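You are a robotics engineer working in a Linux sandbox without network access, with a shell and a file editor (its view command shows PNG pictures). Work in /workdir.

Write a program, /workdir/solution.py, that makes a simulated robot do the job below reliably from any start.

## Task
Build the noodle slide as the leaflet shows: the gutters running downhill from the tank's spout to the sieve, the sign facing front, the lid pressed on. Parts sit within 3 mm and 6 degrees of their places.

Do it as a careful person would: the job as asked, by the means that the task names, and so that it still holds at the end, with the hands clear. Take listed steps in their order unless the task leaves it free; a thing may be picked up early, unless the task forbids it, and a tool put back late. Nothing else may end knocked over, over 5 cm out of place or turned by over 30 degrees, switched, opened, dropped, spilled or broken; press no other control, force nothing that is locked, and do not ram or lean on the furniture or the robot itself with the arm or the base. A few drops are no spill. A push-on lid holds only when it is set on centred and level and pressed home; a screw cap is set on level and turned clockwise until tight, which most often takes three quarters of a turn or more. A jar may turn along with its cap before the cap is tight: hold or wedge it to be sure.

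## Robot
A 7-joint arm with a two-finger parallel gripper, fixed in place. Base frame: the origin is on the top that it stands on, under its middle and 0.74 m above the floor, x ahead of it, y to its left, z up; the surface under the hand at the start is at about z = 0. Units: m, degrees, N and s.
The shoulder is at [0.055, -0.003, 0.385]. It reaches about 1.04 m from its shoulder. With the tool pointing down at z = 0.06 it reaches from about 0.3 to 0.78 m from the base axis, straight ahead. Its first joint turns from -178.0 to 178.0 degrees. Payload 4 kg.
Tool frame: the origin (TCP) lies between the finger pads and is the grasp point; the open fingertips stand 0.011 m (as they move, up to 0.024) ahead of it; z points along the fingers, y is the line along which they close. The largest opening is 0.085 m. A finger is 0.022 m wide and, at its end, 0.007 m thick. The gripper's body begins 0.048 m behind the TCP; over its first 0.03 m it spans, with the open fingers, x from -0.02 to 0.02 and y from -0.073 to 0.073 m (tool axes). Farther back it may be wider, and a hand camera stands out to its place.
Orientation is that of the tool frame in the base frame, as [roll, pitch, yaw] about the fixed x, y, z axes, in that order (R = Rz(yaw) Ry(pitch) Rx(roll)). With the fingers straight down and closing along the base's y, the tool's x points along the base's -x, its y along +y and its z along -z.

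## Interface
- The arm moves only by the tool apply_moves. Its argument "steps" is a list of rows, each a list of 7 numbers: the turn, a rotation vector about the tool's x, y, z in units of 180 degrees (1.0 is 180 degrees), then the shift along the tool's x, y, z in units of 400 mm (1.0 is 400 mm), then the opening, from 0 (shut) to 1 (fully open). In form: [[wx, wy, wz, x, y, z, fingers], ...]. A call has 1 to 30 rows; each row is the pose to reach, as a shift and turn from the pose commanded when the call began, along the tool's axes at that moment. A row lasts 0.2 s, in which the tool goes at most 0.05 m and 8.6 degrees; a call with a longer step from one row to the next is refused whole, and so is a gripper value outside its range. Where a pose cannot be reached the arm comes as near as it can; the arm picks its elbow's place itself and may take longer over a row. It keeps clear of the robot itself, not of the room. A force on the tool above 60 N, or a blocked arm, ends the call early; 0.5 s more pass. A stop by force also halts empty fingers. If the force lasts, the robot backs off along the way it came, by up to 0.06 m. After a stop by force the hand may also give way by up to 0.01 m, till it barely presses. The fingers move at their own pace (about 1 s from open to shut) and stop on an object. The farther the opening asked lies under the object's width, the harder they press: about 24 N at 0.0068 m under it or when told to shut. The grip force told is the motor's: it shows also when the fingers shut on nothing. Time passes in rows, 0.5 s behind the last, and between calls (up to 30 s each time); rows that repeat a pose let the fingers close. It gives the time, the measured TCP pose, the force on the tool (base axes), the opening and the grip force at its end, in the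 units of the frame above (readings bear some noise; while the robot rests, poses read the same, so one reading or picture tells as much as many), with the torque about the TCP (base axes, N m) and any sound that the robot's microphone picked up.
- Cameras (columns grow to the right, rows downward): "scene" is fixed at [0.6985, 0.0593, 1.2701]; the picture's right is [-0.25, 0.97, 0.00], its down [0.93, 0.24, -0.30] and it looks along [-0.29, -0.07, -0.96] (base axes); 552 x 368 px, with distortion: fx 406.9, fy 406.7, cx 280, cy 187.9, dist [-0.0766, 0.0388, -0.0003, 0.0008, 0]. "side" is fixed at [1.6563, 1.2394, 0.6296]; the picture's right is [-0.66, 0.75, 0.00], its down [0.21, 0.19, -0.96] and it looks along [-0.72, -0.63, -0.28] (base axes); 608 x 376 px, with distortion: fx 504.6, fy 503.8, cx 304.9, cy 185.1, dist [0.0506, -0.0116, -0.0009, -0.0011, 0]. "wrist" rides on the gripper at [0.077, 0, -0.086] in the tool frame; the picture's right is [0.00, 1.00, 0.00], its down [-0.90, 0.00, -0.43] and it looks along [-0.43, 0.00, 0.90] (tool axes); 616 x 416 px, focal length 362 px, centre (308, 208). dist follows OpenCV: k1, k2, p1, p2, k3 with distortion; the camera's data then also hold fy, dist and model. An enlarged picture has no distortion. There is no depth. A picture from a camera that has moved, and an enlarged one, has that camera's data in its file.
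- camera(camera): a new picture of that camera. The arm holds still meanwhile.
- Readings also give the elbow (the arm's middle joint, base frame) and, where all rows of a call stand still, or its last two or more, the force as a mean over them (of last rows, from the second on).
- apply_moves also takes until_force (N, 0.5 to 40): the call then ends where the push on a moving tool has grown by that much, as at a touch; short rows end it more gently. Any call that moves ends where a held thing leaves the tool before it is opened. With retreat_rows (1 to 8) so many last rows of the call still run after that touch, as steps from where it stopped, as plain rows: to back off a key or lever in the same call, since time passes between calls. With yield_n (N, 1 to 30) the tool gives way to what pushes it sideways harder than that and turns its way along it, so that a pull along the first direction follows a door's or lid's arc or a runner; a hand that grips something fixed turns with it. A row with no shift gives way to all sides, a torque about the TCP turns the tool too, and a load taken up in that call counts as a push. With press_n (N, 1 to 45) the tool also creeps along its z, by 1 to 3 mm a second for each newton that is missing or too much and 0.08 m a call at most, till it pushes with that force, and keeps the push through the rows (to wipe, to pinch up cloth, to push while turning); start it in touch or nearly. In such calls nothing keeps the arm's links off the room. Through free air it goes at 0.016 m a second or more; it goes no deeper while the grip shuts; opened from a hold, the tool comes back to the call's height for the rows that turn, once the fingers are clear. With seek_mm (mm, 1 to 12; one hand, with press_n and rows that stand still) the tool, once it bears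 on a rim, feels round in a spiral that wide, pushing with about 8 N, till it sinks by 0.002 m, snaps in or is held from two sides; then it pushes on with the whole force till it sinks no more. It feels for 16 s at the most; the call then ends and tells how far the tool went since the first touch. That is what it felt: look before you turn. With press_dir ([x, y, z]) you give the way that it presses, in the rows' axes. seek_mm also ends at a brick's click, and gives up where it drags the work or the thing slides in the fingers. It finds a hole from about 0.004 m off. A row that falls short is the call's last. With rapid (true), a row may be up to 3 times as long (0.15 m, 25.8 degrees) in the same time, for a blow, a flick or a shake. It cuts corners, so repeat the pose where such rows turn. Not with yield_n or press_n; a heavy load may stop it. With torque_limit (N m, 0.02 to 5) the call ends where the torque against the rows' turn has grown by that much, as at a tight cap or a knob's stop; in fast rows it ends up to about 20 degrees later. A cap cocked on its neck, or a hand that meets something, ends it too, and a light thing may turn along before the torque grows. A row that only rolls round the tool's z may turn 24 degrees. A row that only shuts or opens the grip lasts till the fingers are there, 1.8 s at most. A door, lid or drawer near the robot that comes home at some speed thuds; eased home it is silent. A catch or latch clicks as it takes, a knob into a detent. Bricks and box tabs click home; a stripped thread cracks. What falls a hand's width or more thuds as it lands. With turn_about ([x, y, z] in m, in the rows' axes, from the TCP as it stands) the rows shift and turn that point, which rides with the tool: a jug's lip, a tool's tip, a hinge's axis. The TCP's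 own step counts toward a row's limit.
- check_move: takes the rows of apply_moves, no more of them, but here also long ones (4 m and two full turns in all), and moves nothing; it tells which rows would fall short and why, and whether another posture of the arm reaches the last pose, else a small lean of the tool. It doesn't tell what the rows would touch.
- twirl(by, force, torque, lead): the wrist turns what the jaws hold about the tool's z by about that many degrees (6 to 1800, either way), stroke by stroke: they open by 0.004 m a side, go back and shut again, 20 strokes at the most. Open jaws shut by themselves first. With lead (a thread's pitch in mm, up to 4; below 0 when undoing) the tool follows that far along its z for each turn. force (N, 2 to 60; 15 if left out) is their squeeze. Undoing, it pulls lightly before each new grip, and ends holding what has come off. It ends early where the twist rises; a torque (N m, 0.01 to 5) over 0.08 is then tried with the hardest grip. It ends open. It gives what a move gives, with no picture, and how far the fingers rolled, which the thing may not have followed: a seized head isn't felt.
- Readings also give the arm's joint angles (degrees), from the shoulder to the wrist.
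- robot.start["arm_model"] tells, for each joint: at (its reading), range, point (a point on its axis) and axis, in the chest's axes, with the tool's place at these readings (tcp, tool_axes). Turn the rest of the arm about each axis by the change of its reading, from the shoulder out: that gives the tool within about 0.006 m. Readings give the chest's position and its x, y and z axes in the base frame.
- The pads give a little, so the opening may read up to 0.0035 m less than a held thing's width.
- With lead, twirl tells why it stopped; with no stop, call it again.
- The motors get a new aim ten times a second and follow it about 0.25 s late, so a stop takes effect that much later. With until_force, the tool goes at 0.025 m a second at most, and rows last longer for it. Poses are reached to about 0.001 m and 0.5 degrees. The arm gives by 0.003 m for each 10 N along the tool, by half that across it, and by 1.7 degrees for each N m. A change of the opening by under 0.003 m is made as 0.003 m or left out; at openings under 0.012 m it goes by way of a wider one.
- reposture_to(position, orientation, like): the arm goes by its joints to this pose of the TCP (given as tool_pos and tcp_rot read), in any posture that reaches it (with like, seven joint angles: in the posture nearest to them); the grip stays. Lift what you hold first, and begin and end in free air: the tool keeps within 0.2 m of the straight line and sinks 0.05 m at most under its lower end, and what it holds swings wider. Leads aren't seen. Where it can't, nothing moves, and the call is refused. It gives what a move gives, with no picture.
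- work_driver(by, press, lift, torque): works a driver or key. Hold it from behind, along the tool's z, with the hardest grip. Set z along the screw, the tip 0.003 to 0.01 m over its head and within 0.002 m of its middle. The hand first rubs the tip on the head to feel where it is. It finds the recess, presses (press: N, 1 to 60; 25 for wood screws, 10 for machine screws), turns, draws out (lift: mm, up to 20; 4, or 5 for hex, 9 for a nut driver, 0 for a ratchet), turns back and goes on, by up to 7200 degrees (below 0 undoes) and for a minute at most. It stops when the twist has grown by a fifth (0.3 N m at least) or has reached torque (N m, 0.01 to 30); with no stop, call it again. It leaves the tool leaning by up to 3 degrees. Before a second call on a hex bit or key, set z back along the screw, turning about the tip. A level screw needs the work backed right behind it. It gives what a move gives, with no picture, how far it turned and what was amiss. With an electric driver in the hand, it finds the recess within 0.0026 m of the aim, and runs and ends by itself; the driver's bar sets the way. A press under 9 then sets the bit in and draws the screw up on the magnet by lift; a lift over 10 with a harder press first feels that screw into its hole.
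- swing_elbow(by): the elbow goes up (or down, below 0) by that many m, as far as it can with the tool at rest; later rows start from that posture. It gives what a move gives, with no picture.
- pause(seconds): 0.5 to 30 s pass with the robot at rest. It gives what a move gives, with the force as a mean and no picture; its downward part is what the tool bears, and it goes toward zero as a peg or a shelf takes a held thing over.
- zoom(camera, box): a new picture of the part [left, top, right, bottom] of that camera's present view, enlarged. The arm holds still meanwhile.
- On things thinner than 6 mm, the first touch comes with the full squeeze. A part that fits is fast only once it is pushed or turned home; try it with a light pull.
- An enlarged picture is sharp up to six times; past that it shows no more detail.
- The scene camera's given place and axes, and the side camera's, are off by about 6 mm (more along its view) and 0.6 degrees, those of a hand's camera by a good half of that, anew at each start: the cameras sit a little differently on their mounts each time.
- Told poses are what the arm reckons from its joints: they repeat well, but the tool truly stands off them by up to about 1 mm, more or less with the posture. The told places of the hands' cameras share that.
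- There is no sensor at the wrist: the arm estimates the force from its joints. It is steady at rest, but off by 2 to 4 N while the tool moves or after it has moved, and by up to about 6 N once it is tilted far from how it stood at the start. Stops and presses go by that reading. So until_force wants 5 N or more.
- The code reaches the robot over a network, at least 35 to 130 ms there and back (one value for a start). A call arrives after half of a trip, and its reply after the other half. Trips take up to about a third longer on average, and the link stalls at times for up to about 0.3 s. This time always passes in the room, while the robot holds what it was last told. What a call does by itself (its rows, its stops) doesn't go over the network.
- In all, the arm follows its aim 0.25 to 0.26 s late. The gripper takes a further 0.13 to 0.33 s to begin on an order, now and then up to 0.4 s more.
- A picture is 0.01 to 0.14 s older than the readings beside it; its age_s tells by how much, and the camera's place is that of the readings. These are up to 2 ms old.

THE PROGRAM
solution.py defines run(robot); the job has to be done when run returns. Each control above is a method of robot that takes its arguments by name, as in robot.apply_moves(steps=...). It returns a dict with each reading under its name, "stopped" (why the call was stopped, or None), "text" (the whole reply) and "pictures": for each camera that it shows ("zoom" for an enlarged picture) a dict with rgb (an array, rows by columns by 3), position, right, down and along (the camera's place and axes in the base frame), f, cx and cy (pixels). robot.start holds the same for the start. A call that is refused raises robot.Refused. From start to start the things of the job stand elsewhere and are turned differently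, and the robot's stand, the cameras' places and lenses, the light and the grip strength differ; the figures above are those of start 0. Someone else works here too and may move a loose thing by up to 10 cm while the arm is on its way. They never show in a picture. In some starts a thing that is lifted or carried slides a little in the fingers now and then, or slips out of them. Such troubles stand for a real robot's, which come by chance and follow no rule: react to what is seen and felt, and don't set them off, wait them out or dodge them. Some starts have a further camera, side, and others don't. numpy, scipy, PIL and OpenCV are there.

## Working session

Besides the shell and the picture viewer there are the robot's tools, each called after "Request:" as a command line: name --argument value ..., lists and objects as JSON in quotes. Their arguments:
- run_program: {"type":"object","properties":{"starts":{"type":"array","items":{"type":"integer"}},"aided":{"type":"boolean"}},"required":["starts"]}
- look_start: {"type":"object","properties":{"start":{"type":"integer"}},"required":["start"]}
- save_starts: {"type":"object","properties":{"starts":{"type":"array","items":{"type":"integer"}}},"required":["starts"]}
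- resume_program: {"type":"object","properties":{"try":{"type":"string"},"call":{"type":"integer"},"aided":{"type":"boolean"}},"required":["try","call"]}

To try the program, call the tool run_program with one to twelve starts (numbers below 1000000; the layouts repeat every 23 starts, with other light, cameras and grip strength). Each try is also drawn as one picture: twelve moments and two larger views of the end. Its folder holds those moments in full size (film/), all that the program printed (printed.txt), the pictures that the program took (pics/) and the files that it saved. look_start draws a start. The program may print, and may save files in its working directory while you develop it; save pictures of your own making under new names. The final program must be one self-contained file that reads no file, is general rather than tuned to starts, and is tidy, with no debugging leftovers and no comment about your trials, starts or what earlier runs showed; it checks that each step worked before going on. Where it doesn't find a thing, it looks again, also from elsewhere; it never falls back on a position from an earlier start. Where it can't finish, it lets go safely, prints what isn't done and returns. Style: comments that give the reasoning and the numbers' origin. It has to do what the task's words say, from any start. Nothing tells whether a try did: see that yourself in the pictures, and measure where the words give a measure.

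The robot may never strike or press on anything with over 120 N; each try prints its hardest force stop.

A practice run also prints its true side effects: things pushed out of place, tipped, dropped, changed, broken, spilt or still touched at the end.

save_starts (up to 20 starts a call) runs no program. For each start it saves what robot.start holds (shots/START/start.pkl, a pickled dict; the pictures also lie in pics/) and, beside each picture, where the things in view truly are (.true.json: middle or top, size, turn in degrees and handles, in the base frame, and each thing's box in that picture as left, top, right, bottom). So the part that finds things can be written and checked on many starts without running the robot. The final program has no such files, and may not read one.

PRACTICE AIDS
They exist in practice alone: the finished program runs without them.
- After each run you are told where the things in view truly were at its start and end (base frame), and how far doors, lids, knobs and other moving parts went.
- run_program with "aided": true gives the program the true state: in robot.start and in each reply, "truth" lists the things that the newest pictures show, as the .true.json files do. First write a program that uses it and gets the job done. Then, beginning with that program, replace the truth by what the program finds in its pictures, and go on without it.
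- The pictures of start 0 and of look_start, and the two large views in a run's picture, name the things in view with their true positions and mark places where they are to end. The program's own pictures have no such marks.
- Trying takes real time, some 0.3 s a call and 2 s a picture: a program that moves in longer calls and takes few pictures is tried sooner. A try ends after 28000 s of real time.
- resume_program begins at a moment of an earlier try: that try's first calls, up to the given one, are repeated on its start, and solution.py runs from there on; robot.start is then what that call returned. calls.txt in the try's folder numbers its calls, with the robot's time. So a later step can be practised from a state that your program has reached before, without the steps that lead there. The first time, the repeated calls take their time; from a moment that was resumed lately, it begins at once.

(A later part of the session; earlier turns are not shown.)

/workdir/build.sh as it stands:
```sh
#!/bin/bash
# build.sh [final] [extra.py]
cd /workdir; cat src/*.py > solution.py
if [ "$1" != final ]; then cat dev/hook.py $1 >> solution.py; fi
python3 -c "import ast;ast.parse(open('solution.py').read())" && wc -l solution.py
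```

```bash
cd /workdir && cat src/j_job.py
```

```text
# -------------------------------------------------------------------- the job

# Spreads, as for `fit`. Along the tool's axes, a load sits as it was taken, or has slid between the pads.
HELD, SLID = (0.7, 1, 0.5, 0.7, 0.7, 2), (6, 1.5, 6, 2, 6, 6)
LEANING, SEATED, SWAYING = (10, 10, 1.5, 2, 2, 10), (1, 1, 1, 0.5, 0.5, 2), (2, 2, 0.3, 0.3, 0.3, 2)
BOARD_PLAY = (2, 2, 0.5, 0.1, 0.1, 0.5)
AWKWARD = 6  # from this cost of a direct move on, a new grip on the way may be better
TRIES = 8  # troubles that one step may have
# Where a part is offered to its seat, try after try: x and y in mm, and the turn in degrees.
# The tapers catch 2 mm, and a square peg has to be within some 3 degrees of its hole.
OFFSETS = [(0, 0, 0), (0, 0, 0), (0, 0, 5), (0, 0, -5), (2.2, 0, 0), (-2.2, 0, 0), (0, 2.2, 0), (0, -2.2, 0),
           (0, 0, 10), (0, 0, -10)]


class Step:
    """One part's place: in the frame of the part that carries it, and how deep it goes in (mm)."""

    def __init__(self, shape, where, base, frame, depth):
        self.shape, self.where, self.base, self.frame, self.depth = shape, where, base, frame, depth
        self.part, self.troubles, self.straightened = None, [], 0
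        self.seen = False  # whether the last look over the table showed it in place

    def finish(self, part, carrier):
        self.part, self.seen = part, True
        part.carrier, part.frame, part.fallen = carrier, self.frame, False


def on_top(pole):
    return shift(z=pole.height - TENON * MM)


def leaflet_steps():
    cups = [Step(CUP, "in its ring", None, at_mm(*ring, BOARD_TOP), 6) for ring in CUP_RINGS]
    tub = Step(TUB, "in its ring", None, at_mm(*TUB_RING, BOARD_TOP), 6)
    sieve = Step(SIEVE, "in the tub", tub, at_mm(z=14), 22)
    poles = {rings: Step(POLES[rings], "in its hole", None, at_mm(*hole, BOARD_TOP - TENON), TENON)
             for rings, hole in POLE_HOLES.items()}

    def on_pole(shape, rings, downhill):
        frame = on_top(POLES[rings]) @ turn("z", downhill)
        return Step(shape, f"on the {rings}-ring pole", poles[rings], frame, TENON)

    gutters = [on_pole(GUTTER, rings, downhill) for rings, downhill in enumerate((180, 180, -90, 0, 0), 1)]
    tank = on_pole(TANK, 6, 0)
    sign = Step(SIGN, "in its hole", None, at_mm(*SIGN_HOLE, BOARD_TOP - TENON), TENON)
    lid = Step(LID, "pressed on the tank", tank, at_mm(z=73), 7)
    return [*cups, tub, sieve, *poles.values(), *gutters, tank, sign, lid]


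class Job(Bench):
    def __init__(self, robot):
        super().__init__(robot)
        self.steps = leaflet_steps()
        self.held, self.grip = None, None
        self.shunned = []  # tool poses at which taking or putting down went wrong

    def built_poles(self):
        return [step.part for step in self.steps if step.part and step.shape.turns == 4]

    def seat(self, step):
        carrier = step.base.part if step.base else self.board
        return carrier and Seat(carrier, step.frame, step.depth)

    # ---- choosing

    def free_spots(self, thing):
        """The four best places on the table: roomy, well within reach and away from the edges."""
        def worth(spot):
            room = others.ball_gaps(np.array([[*spot, 0.02]]), np.array([0.13])).min()
            return room + 0.15 * min(np.abs(self.area - spot).min(), 0.22)

        others, spots = Obstacles(self.without(thing, self.table)), []
        grid = itertools.product(*(np.arange(low + 0.1, high - 0.1, 0.02) for low, high in self.area.T))
        in_reach = [spot for spot in grid if 0.32 < np.linalg.norm(spot - SHOULDER[:2]) < 0.6]
        for spot in sorted(in_reach, key=worth, reverse=True):
            if len(spots) < 4 and all(np.linalg.norm(np.subtract(spot, other)) > 0.13 for other in spots):
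                spots.append(spot)
        return spots

    def spare_seats(self, thing):
        """Free places where a part can be put down for a new grip; upright ones cost least."""
        shape, holes = thing.shape, []
        if shape is SIGN:  # its peg turns freely in a pole's hole, and its collar covers that
            holes = [(RACK_SIGN_HOLE, 0), (RACK_SIGN_HOLE, 90), *itertools.product(RACK_HOLES, range(0, 180, 30))]
        elif shape.turns == 4:
            holes = [(hole, 0) for hole in RACK_HOLES]
        seats = [Seat(self.rack, at_mm(*hole, RACK_TOP - TENON) @ turn("z", yaw), TENON, 3)
                 for hole, yaw in holes if self.rack]
        if shape in (GUTTER, TANK):
            seats += [Seat(pole, on_top(pole.shape) @ turn("z", yaw), TENON, 4)
                      for pole in self.built_poles() for yaw in range(0, 360, 90)]
        # Let go with a lean well short of their tipping angle, the squat parts right themselves.
        leans = {GUTTER: (-20, 20), CUP: [25], LID: (20, 40), SIEVE: (20, 40), TUB: (20, 40), TANK: []}
        sides = resting(shape, [way for way in lying_ways(shape) if lean(way) < 120])
        for spot, yaw in itertools.product(self.free_spots(thing), range(0, 360, 30)):
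            place = shift(*spot) @ turn("z", yaw)
            seats += [Seat(self.table, place @ shift(*-apply(way, shape.centre)[:2]) @ way, cost=5) for way in sides]
            if shape in leans:
                seats.append(upright := Seat(self.table, place, cost=3))
                seats += [Seat(self.table, place @ way, cost=4, rest=upright)
                          for way in resting(shape, [turn("x", angle) for angle in leans[shape]])]
        others = {carrier: Obstacles([other for other in self.without(thing) if other is not carrier])
                  for carrier in {seat.carrier for seat in seats}}
        return [seat for seat in seats if all(others[seat.carrier].part_gaps(shape, each.pose).min() > 4 * MM
                                              for each in {seat, seat.rest})]

    def choose(self, step, goal):
        """A part, its grip and the seat to take it to: the goal or, failing that, a stop on the way."""
        loose = self.loose(step.shape)
        if not loose:
            raise Trouble("it isn't to be found")
        # One that has fallen comes first: it may be in the way, and the slide grows over it.
        for fallen, detour in itertools.product((True, False), (False, True)):
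            options = [(*way, thing) for thing in loose if thing.fallen == fallen and (way := plan(
                step.shape, grips(step.shape, not (fallen or detour)), thing.pose, [goal],
                self.spare_seats(thing) if detour else [], Obstacles(self.without(thing)), self.shunned))]
            if options:
                cost, grip, seat, _, thing = min(options, key=lambda option: option[0])
                if detour or cost < AWKWARD:
                    return thing, grip, seat
        raise Trouble("there is no way to take hold of it")

    # ---- taking

    def look_again(self, thing, guesses):
        """Fits a loose part to a new picture; tells how far it was off, or forgets it if it isn't there."""
        before = thing.pose
        quality = self.refine(thing, [self.look()], LEANING if thing.fallen else RESTING, guesses)
        if quality < (LIKELY if thing.close_up else SURE):
            self.forget(thing)
            raise Trouble("it isn't where it was")
        thing.pose = nearest_alike(thing.shape, thing.pose, before)
        return apart(before, thing.pose)

    def grasp(self, thing, grip):
        """Shuts the fingers on the part; tells whether it did, or whether the grip has to be chosen anew."""
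        arm, self.grip = self.arm, grip
        arm.set_fingers(grip.opening)
        arm.travel(thing.pose @ grip.pose @ shift(z=-HOVER), self.things, self.area)
        distance, angle = self.look_again(thing, lookalikes(thing))
        if distance > 6 * MM or angle > 12:
            return False
        tool = thing.pose @ grip.pose
        arm.go(tool @ shift(z=-HOVER))
        if arm.feel(tool, 8, 0.005):
            raise Trouble("the hand touched something on its way in")
        if self.look_again(thing, [thing.pose])[0] > 4 * MM:
            self.back_off()
            return False
        arm.set_fingers(0)
        if not max(grip.width - 5, 1) < arm.gap < grip.width + 4:
            raise Trouble("the fingers didn't close on it")
        # The pads draw the part in to their middle.
        load = inverse(arm.tool) @ thing.pose
        self.held, arm.load = thing, Thing(thing.shape, shift(y=-(load @ grip.pose)[1, 3]) @ load)
        return True

    def lift(self):
        """Lifts the part, a standing one along its axis; tells whether it is held well enough to be carried."""
        way = self.held.pose[:3, 2] if lean(self.held.pose) < 15 else UP
        if self.arm.feel(shift(*0.03 * way) @ self.arm.aim, 25, 0.005):
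            self.release()
            raise Trouble("it is stuck")
        self.check_load()
        if self.slid(9):  # too far to be carried
            self.set_down()
            return False
        return True

    def slid(self, limit):
        """Whether the load has moved by over `limit` mm between the pads, or by twice as many degrees."""
        distance, angle = apart(self.arm.load.pose @ self.grip.pose, np.eye(4))
        return distance > limit * MM or angle > 2 * limit

    def check_load(self):
        """Measures how the part sits in the fingers; returns the picture."""
        view, arm, thing = self.look(), self.arm, self.held
        thing.pose = before = arm.tool @ arm.load.pose
        quality = self.refine(thing, [view], HELD, axes=arm.tool[:3, :3])
        # It may have slid up or down, or swung about the line between the pads.
        for enough, drops, pitches in ((0.8, (-6, 0, 5, 10, 16), (0, -6, 6)),
                                       (0.6, range(-14, 45, 7), (0, -15, 15, -30, 30))):
            if quality < enough:
                guesses = [raised(arm.tool @ turn("y", pitch) @ arm.load.pose, -drop * MM)
                           for drop in drops for pitch in pitches]
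                quality = self.refine(thing, [view], HELD, guesses, SLID, arm.tool[:3, :3])
        if quality < LIKELY:
            raise Trouble("it isn't in the fingers as it was")
        thing.pose = nearest_alike(thing.shape, thing.pose, before)
        arm.load.pose = inverse(arm.tool) @ thing.pose
        return view

    # ---- putting

    def check_carrier(self, carrier, view):
        """Fits what carries a seat to the picture that shows the load, so that the camera's errors cancel."""
        if carrier is self.rack:
            self.refine(carrier, [view], SEATED)
        elif carrier is not self.table:
            self.board.pose = self.board_home
            fit([self.board, *self.built_poles()], [view], self.things, BOARD_PLAY, (4, 2.5, 1.5, 1))
            share, count = agreement(self.board, [view], self.things)
            if share < 0.2 and count > 100:
                raise Trouble("the board has moved")
            if carrier.shape is TANK:  # it may sway a little on its tall pole
                carrier.frame = next(step.frame for step in self.steps if step.part is carrier)
                if self.refine(carrier, [view], SWAYING) < LIKELY:
                    raise Trouble("the tank isn't in its place")

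    def grip_to_let_go(self):
        width = self.grip.width
        return Grip(inverse(self.arm.load.pose), width, min(round(width) + 8, self.grip.opening))

    def back_off(self):
        self.arm.go(self.arm.aim @ shift(z=-HOVER), 0.012)

    def release(self):
        arm, opening = self.arm, self.grip_to_let_go().opening
        arm.load = self.held = None
        arm.set_fingers(opening)
        self.back_off()

    def set_down(self):
        """Lowers the load onto whatever is below it, and lets go."""
        self.arm.feel(raised(self.arm.aim, -self.arm.tool[2, 3]), 8, 0.004)
        self.held.pose = self.arm.tool @ self.arm.load.pose
        self.release()

    def line_up(self, seat, offset, height):
        """Brings the load `height` over its seat, by looking and correcting; returns its place there."""
        arm, thing = self.arm, self.held
        for _ in range(4):
            self.check_carrier(seat.carrier, self.check_load())
            place = seat.pose @ offset
            tool, others = place @ inverse(arm.load.pose), Obstacles(self.without(thing))
            if np.isinf(reach(tool[None], seat)[0] + crowding(tool, self.grip_to_let_go(), others)):
                raise Trouble("the hand can't put it there as it holds it")
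            distance, angle = apart(raised(place, height), thing.pose)
            arm.go(raised(tool, height))
            if distance < 2 * MM and angle < 1:
                break
        return place

    def push_home(self, seat, place):
        """Lowers the load till it bears on something; tells whether it got as far as `place`."""
        def short():
            return (arm.tool @ arm.load.pose - place)[2, 3] / MM

        arm, pegged = self.arm, seat.depth == TENON
        tool, arm.snapped = place @ inverse(arm.load.pose), False
        # A peg's taper needs a push to draw it in. On top of a pole that push could twist the part
        # out of the fingers, so there it waits till the taper is known to be in the hole.
        on_pole = seat.carrier.shape.turns == 4
        arm.feel(raised(tool, -0.012), 14 if pegged and not on_pole else 8, 0.002)
        if on_pole and 2.5 < short() < TENON - 1:
            arm.feel(raised(tool, -0.012), 14, 0.002)
        if not seat.depth:
            return True
        if self.held.shape is LID:  # its plug rests in the mouth 3 mm high; push fits take up to 30 N
            for force in (35, 40):
                if short() < 5.5 and not arm.snapped:
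                    arm.feel(raised(tool, -0.025), force, 0.002)
            return arm.snapped
        if short() < -2.5:  # it has slid up between the pads, so the hand's height tells nothing
            self.check_load()
        return short() < (4 if pegged else 2.5)

    def put(self, seats):
        """Puts the load into the best of these seats for the way it sits in the hand."""
        arm, thing = self.arm, self.held
        others = Obstacles(self.without(thing))
        way = plan(thing.shape, [self.grip_to_let_go()], None, seats, [], others, self.shunned)
        if not way:
            raise Trouble("the hand can't put it there as it holds it")
        seat, variant = way[2:]
        tool, foot = seat.pose @ variant @ inverse(arm.load.pose), apply(seat.pose @ variant, 0.03 * UP)
        self.shunned[-1:] = [tool]
        # It is lined up just over the seat, or higher if something there comes between it and the camera.
        above = min((seat.depth + np.arange(6, 110, 20)) * MM,
                    key=lambda height: hidden(foot + height * UP, raised(tool, height), others))
        # It stops short by more than the part is likely to have slid on the way.
        arm.travel(raised(tool, max(above, (seat.depth + 28) * MM)), self.without(thing), self.area)
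        for x, y, yaw in OFFSETS:
            place = self.line_up(seat, at_mm(x, y) @ turn("z", yaw) @ variant, above)
            if self.push_home(seat, place):
                break
            arm.go(raised(arm.aim, max(above + 0.005 - (arm.aim @ arm.load.pose - place)[2, 3], 0.01)), 0.008)
            if self.slid(12):
                raise Trouble("it has twisted in the fingers")
        else:
            raise Trouble("it doesn't go in")
        self.release()
        thing.pose, thing.fallen, thing.close_up = seat.rest.pose, lean(seat.rest.pose) > 10, False
        if seat.carrier is not self.table:
            view = self.look()
            self.check_carrier(seat.carrier, view)
            thing.pose = seat.pose
            if self.refine(thing, [view], SEATED) < LIKELY or not is_at(thing, seat.pose):
                raise Trouble("it isn't in its place")
            thing.pose = seat.pose

    # ---- the whole job

    def do(self, step):
        for _ in range(8):
            goal = self.seat(step)
            thing, grip, seat = self.choose(step, goal)
            self.shunned.append(thing.pose @ grip.pose)  # it stays in the list if trouble comes
            taken = self.grasp(thing, grip) and self.lift()
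            if taken:
                self.put([seat])
            self.shunned.pop()
            if taken and seat is goal:
                step.finish(thing, goal.carrier)
                return
        raise Trouble("it doesn't stay in the fingers or where it is")

    def empty_hand(self):
        """Puts down what the hand may still hold, at a free place if it can, and backs off."""
        arm = self.arm
        arm.call("pause", seconds=3)  # what is falling comes to rest
        if self.held and arm.gap >= 1:
            self.shunned.append(arm.tool)
            with contextlib.suppress(Trouble):
                self.put(self.spare_seats(self.held))
                self.shunned.pop()
        if self.held and arm.gap >= 1:
            self.set_down()
        elif self.held:
            self.forget(self.held)
            arm.load = self.held = None
        elif self.grip and arm.tool[2, 3] < 0.4:
            arm.set_fingers(self.grip.opening)
            self.back_off()

    def straighten(self, step):
        """A pole that has been pushed can stay wedged at a lean: the part on it serves as a handle."""
        arm, thing, seat = self.arm, step.part, self.seat(step)
        step.straightened += 1
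        way = plan(thing.shape, grips(thing.shape, True), thing.pose, [seat], [],
                   Obstacles(self.without(seat.carrier)), self.shunned)
        if way and self.grasp(thing, way[1]):
            tool = seat.pose @ inverse(arm.load.pose)
            arm.feel(raised(tool, 0.002), 20, 0.002)
            arm.feel(raised(tool, -0.012), 14, 0.002)
            self.release()

    def recheck(self, step, views):
        """Looks whether a built part is still in its seat. It counts as built till it is seen elsewhere."""
        part, seat = step.part, self.seat(step).pose
        quality = self.refine(part, views, SWAYING)
        if quality < SURE or not is_at(part, seat):
            part.pose, foot = seat, step.base.part.pose if step.base else seat
            leans = [foot @ turn("x", x) @ turn("y", y) @ inverse(foot) @ seat
                     for x, y in itertools.product((-4, -2, 0, 2, 4), repeat=2)]
            views = views + self.close_views(part)
            quality = self.refine(part, views, SWAYING, leans, LEANING)
        if quality < SURE:
            things, self.things = self.things, self.without(part)
            other, self.things = self.find(part.shape, views, anyhow=True), things
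            if other:
                views = views + self.close_views(other)
                quality = self.refine(part, views, SWAYING, lookalikes(other), ANYHOW)
        step.seen = quality > LIKELY and is_at(part, seat)
        if step.seen or quality < (LIKELY + SURE) / 2:
            part.frame = step.frame
        elif part.carrier.shape.turns == 4 and is_at(part, seat, 35, 12) and step.straightened < 2:
            self.straighten(step)
            raise Trouble(f"the {step.shape.name} {step.where} sat askew")
        else:
            step.part, part.frame, part.carrier = None, part.pose, None
            part.fallen = part.close_up = True

    def take_stock(self):
        """Looks over the whole table, finds what is new or has moved, and notes which steps are done."""
        views = self.sweep()
        if self.board_home is not None:
            self.board.pose = self.board_home
        for step in self.steps:
            step.seen, step.part = False, step.part if step.part in self.things else None
            if step.part:
                step.part.frame = step.frame
        self.survey(views, [Thing(step.shape, seat.pose) for step in self.steps if (seat := self.seat(step))])
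        # From the top down, as a part in its place vouches for what carries it; the lid goes by the tank.
        for step in [*self.steps[-2::-1], self.steps[-1]]:
            if step.part in self.things and self.seat(step) and not step.seen:
                self.recheck(step, views)
            if step.seen and step.base:
                step.base.seen = True
        for step in self.steps:
            seat = self.seat(step)
            fast = seat and (step.shape is not LID or self.arm.snapped)  # a loose lid looks much the same
            for part in self.loose(step.shape):
                if fast and not step.part and is_at(part, seat.pose):
                    step.finish(part, seat.carrier)
        if all(step.part for step in self.steps) and not all(step.seen for step in self.steps):
            raise Trouble("it isn't to be seen in its place")

    def build(self):
        """Works through the steps; after any trouble, and at the end, it takes stock."""
        checked = False
        while True:
            step = next((step for step in self.steps if not step.part), None)
            troubles = (step or self.steps[-1]).troubles
            if checked and not step or len(troubles) >= TRIES:
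                return
            try:
                if checked:
                    self.do(step)
                    checked = step is not self.steps[-1]
                else:
                    self.empty_hand()
                    self.take_stock()
                    checked = self.sweeps > 1 or not self.missing()
            except Trouble as trouble:
                troubles.append(str(trouble))
                checked = False


def is_at(thing, frame, mm=3, degrees=5):
    """Whether a part sits in this place, within the job's 3 mm and a little within its 6 degrees."""
    step = inverse(frame) @ nearest_alike(thing.shape, thing.pose, frame)
    # A pole's turn hardly shows, and its square peg settles that anyway.
    angle = lean(step) if thing.shape.turns == 4 else apart(step, np.eye(4))[1]
    return np.linalg.norm(apply(step, thing.shape.centre) - thing.shape.centre) < mm * MM and angle < degrees


def run(robot):
    job = Job(robot)
    job.build()
    undone = [step for step in job.steps if not (step.part and step.seen)]
    if undone:
        with contextlib.suppress(Trouble):
            job.empty_hand()
    for step in undone:
        print(f"Not done: the {step.shape.name} {step.where}.", *step.troubles[-1:])
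```

```bash
cd /workdir && cat dev/hook.py dev/x_drop.py dev/rep.py dev/odd.py dev/ed.py; ls runs | tail -30
```

```text
# ===== development harness
import pickle as _pk, time as _tm, traceback as _tb
_LOG=open('log.txt','w'); _STATE=[]; _N=[0]; _JOB=[None]; _TRUTH=[None]
np.set_printoptions(precision=4,suppress=True,linewidth=200)
def log(*a): print(*a,file=_LOG,flush=True)
def _fmt(T):
    t=twist(T); return '['+' '.join(f'{x*1e3:.1f}' for x in t[:3])+' | '+' '.join(f'{x:.1f}' for x in np.degrees(t[3:]))+']'
def _delta(a,b):
    return '['+' '.join(f'{x*1e3:.1f}' for x in (b-a)[:3,3])+' | '+' '.join(f'{x:.1f}' for x in np.degrees(Rotation.from_matrix(b[:3,:3]@a[:3,:3].T).as_rotvec()))+']'
_TN={'board':'slide board','gutter':'bamboo gutter','tub':'wooden tub','sieve':'noodle sieve','cup':'dipping cup'}
_TN.update({f'{k+1}-ring pole':w+' ring bamboo pole' for k,w in enumerate('one two three four five six'.split())})
def _err(th):
    c=[t for t in _TRUTH[0] or [] if t['name']==_TN.get(th.shape.name)]
    if not c: return ''
    t=min(c,key=lambda t:np.linalg.norm(th.middle-t['centre'])); yaw=np.degrees(np.arctan2(th.pose[1,0],th.pose[0,0]))-t['yaw']; n=th.shape.turns
    return f" TRUE-err {np.round((th.middle-t['centre'])*1e3,1)} yaw {wrap(yaw*n)/n if n else 0:.1f} tilt {t['tilt']}"
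class _Proxy:
    def __init__(s,r): s.r=r; s.start=r.start; s.Refused=r.Refused
    def __getattr__(s,name):
        def call(**kw):
            _N[0]+=1; r=getattr(s.r,name)(**kw)
            if r.get('truth'): _TRUTH[0]=r['truth']
            if name=='apply_moves':
                extra=[l for l in r['text'].split('\n') if not l.startswith(('joints allow','chest','mean force','time:','tool_pos','tcp_rot','contact_force','moment','finger_gap','grip_force','joint angles','elbow'))]
                log(f"  #{_N[0]} t={r['time']} n={len(kw['steps'])}",{k:v for k,v in kw.items() if k!='steps'} or '',r['tool_pos'],'F',r['contact_force'],'gap',r['finger_gap'],'q',np.round(r['joint angles']).astype(int),(r['stopped'] or '')[:40],' '.join(x for x in extra if x!=r['stopped'])[:300])
            else: log(f'  #{_N[0]} {name}',r['text'][:400] if name=='check_move' else '')
            return r
        return call
def _wrap(cls,name,after=None,before=None):
    f=getattr(cls,name,None)
    if f is None: return
    def g(self,*a,**k):
        pre=before(self,*a,**k) if before else None
        try: r=f(self,*a,**k)
        except Trouble as e:
            if not getattr(e,'logged',0): log('!! TROUBLE in',name,e); print('T',_N[0],name,str(e)[:40]); e.logged=1
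            raise
        if after: after(self,r,pre,*a,**k)
        return r
    setattr(cls,name,g)
def _snap(s): return dict(things=[(t.shape.name,t.pose.copy()) for t in s.things],mount=s.mount.copy(),tone=s.tone,area=s.area)
def _looked(s,v,pre):
    if _STATE: _STATE[-1]['after']=pre
    _STATE.append(dict(call=_N[0],told=v.told,tool=s.arm.tool,gap=s.arm.gap,load=s.arm.load and (s.arm.load.shape.name,s.arm.load.pose),before=pre,fits=[]))
_wrap(Bench,'look',_looked,_snap)
def _refined(s,r,pre,th,views,*a,**k):
    log('   refine',th.shape.name,f'q={r:.2f}',_delta(pre,th.pose),_err(th))
    if len(views)==1 and (not _STATE[-1]['fits'] or _STATE[-1]['fits'][0][0]==th.shape.name): _STATE[-1]['fits'].append((th.shape.name,pre,th.pose.copy(),r))
_wrap(Bench,'refine',_refined,lambda s,th,*a,**k:th.pose.copy())
_wrap(Bench,'find',lambda s,r,pre,sh,*a,**k:log('   find',sh.name,r and _fmt(r.pose)))
_wrap(Bench,'measure_board',lambda s,r,pre,v:log('SURVEY mount',_fmt(s.mount),'tone',s.tone,'area',s.area.ravel(),'board',_fmt(s.board.pose),_err(s.board),'cpu',round(_tm.process_time())))
_wrap(Job,'check_carrier',lambda s,r,pre,c,v,*a:log('   board',_delta(s.board_home,s.board.pose),'agree %.2f %d'%agreement(s.board,[v],s.things)))
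_wrap(Job,'grasp',None,lambda s,th,g,*a:log(' PICK',th.shape.name,_fmt(th.pose),'opening',g.opening,'polar',polar(th.pose@g.pose).round(2)))
_wrap(Job,'put',None,lambda s,seats:log(' PUT',s.held.shape.name,'on',seats and seats[0].carrier.shape.name,len(seats)))
_wrap(Job,'take_stock',lambda s,*a:log('NOTE stock done',sum(bool(x.part) for x in s.steps),'missing',[x.name for x in s.missing()],'cpu',round(_tm.process_time())),lambda s:log(' STOCK'))
_wrap(Job,'set_down',lambda s,*a:log('NOTE set down')); _wrap(Job,'choose',lambda s,r,pre,st,g:log('NOTE detour',r[2].carrier.shape.name,_fmt(r[2].pose)) if r[2] is not g else None)
_wrap(Job,'recheck',lambda s,r,pre,st,v:None if st.seen else log('NOTE recheck',st.shape.name,st.where,'kept' if st.part else 'LOOSE')); _wrap(Job,'straighten',None,lambda s,st:log('NOTE straighten',st.shape.name)); _wrap(Job,'lift'); _wrap(Job,'empty_hand'); _wrap(Arm,'unwind',lambda s,*a:log('NOTE unwind'))
_wander=wander
def wander(*a):
    r=_wander(*a); log('NOTE wander',r and len(r)); return r
_wrap(Bench,'search',lambda s,r,pre,sh,v,w,sp,*a:log('NOTE search',sh.name,len(w),'merit %.2f agree %.2f'%(r[0],r[1] or 0),r[2] and _fmt(r[2].pose),_err(r[2]) if r[2] else '') if s.board_home is not None else None)
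_wrap(Job,'do',None,lambda s,st:log('STEP',st.shape.name,st.where,'cpu',round(_tm.process_time())))
_wrap(Arm,'feel',lambda s,r,pre,t,*a,**k:log('   feel',r,'left',_delta(t,s.tool)))
_wrap(Arm,'go',lambda s,r,pre,t,*a,**k:log('   at',_delta(t,s.tool)) if apart(t,s.tool)[0]>.0003 else None)
_wrap(Arm,'travel')
_wrap(Job,'__init__',lambda s,*a:_JOB.__setitem__(0,s))
def _keep(s,r,pre):
    _pk.dump(dict(_snap(s),fallen=[t.fallen for t in s.things],parts=[s.things.index(x.part) if x.part in s.things else None for x in s.steps],tool=s.arm.tool,truth=_TRUTH[0]),open(f'stock{_N[0]}.pkl','wb'))
_wrap(Job,'take_stock',_keep)
_wrap(Job,'empty_hand',None,lambda s:_pk.dump(dict(_snap(s),held=s.held and s.things.index(s.held),parts=[s.things.index(x.part) if x.part in s.things else None for x in s.steps],sweeps=s.sweeps),open(f'before{_N[0]}.pkl','wb')))
_run=run
def run(robot):
    try: _run(_Proxy(robot))
    except Exception as e: log(_tb.format_exc()); print('EXC',_N[0],repr(e)[:150])
    finally:
        if _STATE: _STATE[-1]['after']=_snap(_JOB[0])
        _pk.dump(_STATE,open('state.pkl','wb')); print('calls',_N[0],'cpu',round(_tm.process_time()))

# ===== forced drops: the fingers open once in a carry for chosen steps
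_RNG=[None]; _DROPPED=set(); _ARMED=[None]
_DROP_P=0.5
_put=Job.put
def _put2(s,seats):
    if _RNG[0] is None: _RNG[0]=np.random.default_rng(int(abs(s.board.pose[0,3])*1e6))
    step=next(x for x in s.steps if not x.part)
    if step not in _DROPPED:
        _DROPPED.add(step)
        if _RNG[0].random()<_DROP_P: _ARMED[0]=_RNG[0].uniform(0.05,0.95)
    return _put(s,seats)
Job.put=_put2
_rr=Arm.run_route
def _rr2(s,target,things,area,lowest=0.0):
    if _ARMED[0] is not None and s.load:
        share,_ARMED[0]=_ARMED[0],None
        legs=route(s.aim,target,s.hand,s.load,Obstacles(things),area,lowest)
        if legs:
            way=[p for leg in legs for p in leg]; way=way[:max(2,int(share*len(way)))]
            s.follow(way,0.025); log('NOTE FORCED DROP',s.load.shape.name,np.round(s.tool[:3,3],2))
            load,s.load=s.load,None; s.set_fingers(min(85,round(s.gap)+14)); s.rows([s.aim]*3); s.set_fingers(0); s.load=load
            if s.gap<1: raise Trouble('it has slipped out of the fingers')
    return _rr(s,target,things,area,lowest)
Arm.run_route=_rr2
from vis import *
SH={s.name:s for s in [BOARD,RACK,GUTTER,TANK,LID,SIGN,CUP,TUB,SIEVE,LEAFLET,STAND,*POLES.values()]}
class Run:
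    def __init__(s,name):
        s.dir=sorted(glob.glob(f'/workdir/runs/{name}*'))[0]; s.S=pickle.load(open(s.dir+'/state.pkl','rb')); s.files=[f for f in sorted(glob.glob(s.dir+'/pics/*_wrist.png'),key=lambda f:int(f.split('/')[-1].split('_')[0])) if '/000_' not in f]
        s.files=s.files[-len(s.S):]; s.calls=[x['call'] for x in s.S]; s.final=s.S[-1]['after']
    def things(s,snap):
        a=s.final['area']; R=room_shape(*(a.T.ravel()*1000))[:2]
        return R+[Thing(SH[n],p.copy()) for n,p in snap['things'] if n in SH]
    def view(s,call,mount=None):
        i=s.calls.index(call); x=s.S[i]; p=json.load(open(s.files[i][:-3]+'json')); p={k:np.array(v) if isinstance(v,list) else v for k,v in p.items()}; p['rgb']=cv2.imread(s.files[i])[:,:,::-1]
        g=int(np.clip(round(x['gap']),0,85)); v=View(p,Thing(hand_shape(g,g),x['tool']),s.final['mount'].copy() if mount is None else mount).balance(s.final['tone']); v.rgb=p['rgb']; v.told=x['told']; v.state=x
        return v
    def show(s,call,which='after',scale=1):
        v=s.view(call); W=s.things(v.state[which]); 
        if v.state['load'] and which=='before':
            t=min((t for t in W if t.shape.name==v.state['load'][0]),key=lambda t:0); 
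        im=draw(v,W[3:],W,scale); cv2.putText(im,str(call),(5,18),0,.6,(0,255,255),1); return im
def world_at(r,call):
    """best known poses of all things in that picture"""
    v=r.view(call); i=r.calls.index(call); survey=len(v.state['before']['things'])<5 or i<9
    W=r.things(r.S[9]['before'] if survey else v.state['before']); shown=[]
    for name,pre,post,q in ([] if survey else v.state['fits']):
        t=shown[0] if shown else min((t for t in W if t.shape.name==name),key=lambda t:np.linalg.norm(t.pose[:3,3]-pre[:3,3]))
        if not shown and v.state['load'] and v.state.get('after'):
            A=r.things(v.state['after']); c=[k for k,t in enumerate(W) if t.shape.name==name]; t=W[max(c,key=lambda k:np.abs(A[k].pose-W[k].pose).max()-10*np.linalg.norm(A[k].pose[:3,3]-post[:3,3]))]
        t.pose=post; shown=[t]
    return v,W,shown
def fitted(r,call,scale=1):
    v=r.view(call); W=r.things(v.state['before']); shown=[]
    for name,pre,post,q in v.state['fits']:
        t=min((t for t in W if t.shape.name==name),key=lambda t:np.linalg.norm(t.pose[:3,3]-pre[:3,3])); t.pose=post; shown.append(t)
    im=draw(v,W[3:],W,scale); cv2.putText(im,f'{call} '+' '.join(f'{f[3]:.2f}' for f in v.state['fits']),(5,18),0,.6,(0,255,255),1); return im
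if __name__=='__main__':
    r=Run(sys.argv[2]); calls=[int(a) for a in sys.argv[3:]]
    if not calls: print(r.calls); sys.exit()
    montage([fitted(r,min(r.calls,key=lambda c:abs(c-k))) for k in calls],f'/workdir/view/{sys.argv[1]}.png',2 if len(calls) in (2,4) else 3,1.25 if len(calls) in (1,2,4) else .85)
import sys,glob,re,numpy as np
"""odd.py runprefix: only the unusual lines"""
for f in sorted(glob.glob(f'/workdir/runs/{sys.argv[1]}*')):
    print('==',f.split('/')[-1]); k=0; n=0; phase=''
    for l in open(f+'/log.txt').read().split('\n'):
        m=re.match(r'  #(\d+)',l)
        if m:
            n=int(m.group(1)); last=l
            if 'heard' in l and 'snap' not in l or 'short' in l or 'left the' in l: print(f' {k} #{n}',phase,l.split(']')[-1][:110])
            continue
        if l.startswith('STEP'): k+=1
        if l.startswith((' PICK',' PUT')): phase=l.split()[0]
        if l.startswith('Traceback'): break
        odd=l.startswith(('!!','NOTE')) and not (l.startswith('NOTE stock done') and 'missing []' in l and (k==0 or 'done 18' in l))
        m=re.match(r'   refine (.*) q=([-\d.]+) \[(.*?) \| (.*?)\](?:.*TRUE-err \[(.*?)\] yaw (\S+))?',l)
        if m and k:
            d=np.array(m.group(3).split(),float); r=np.array(m.group(4).split(),float); e=np.array((m.group(5) or '0').split(),float)
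            odd=float(m.group(2))<.42 and m.group(1)!='rack' or np.abs(d).max()>3 or np.abs(r[:2]).max()>2 or np.abs(e).max()>2 or abs(float(m.group(6) or 0))>3
        m=re.match(r'   board \[(.*?) \| .*agree (\S+)',l)
        if m: odd=np.abs(np.array(m.group(1).split(),float)).max()>1.8 or 0<float(m.group(2))<.45
        m=re.match(r'   feel (\w+) left \[(.*?) \|',l)
        if m: odd=(phase=='PICK')==(m.group(1)=='True') or (phase=='PUT' and not 9<float(m.group(2).split()[2])<15 and 'snap' not in last)
        if odd: print(f' {k} #{n}',phase,re.sub(r' +',' ',l).replace('refine ','').replace('TRUE-err','T').replace('-ring pole','p')[:150])
def sub(f,a,b,n=1):
    f='/workdir/'+f; s=open(f).read(); assert a in s,(f,a[:60]); open(f,'w').write(s.replace(a,b,n))
def cut(f,a,b,new):
    """replace from the start of a up to (not including) b"""
    f='/workdir/'+f; s=open(f).read(); i=s.index(a); j=s.index(b,i+1) if b else len(s); open(f,'w').write(s[:i]+new+s[j:])
010_start5
010_start6
010_start7
010_start8
011_start1
012_start1
013_start1
014_start1
015_start0
015_start2
015_start3
015_start4
016_start0
016_start1
017_start1
017_start2
017_start3
018_start0
018_start3
018_start4
018_start5
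019_start0
020_start3
020_start4
020_start5
020_start6
021_start10
021_start7
021_start8
021_start9
```

```bash
cd /workdir && cp -r src src_021 && ./build.sh
```

```text
2027 solution.py
```

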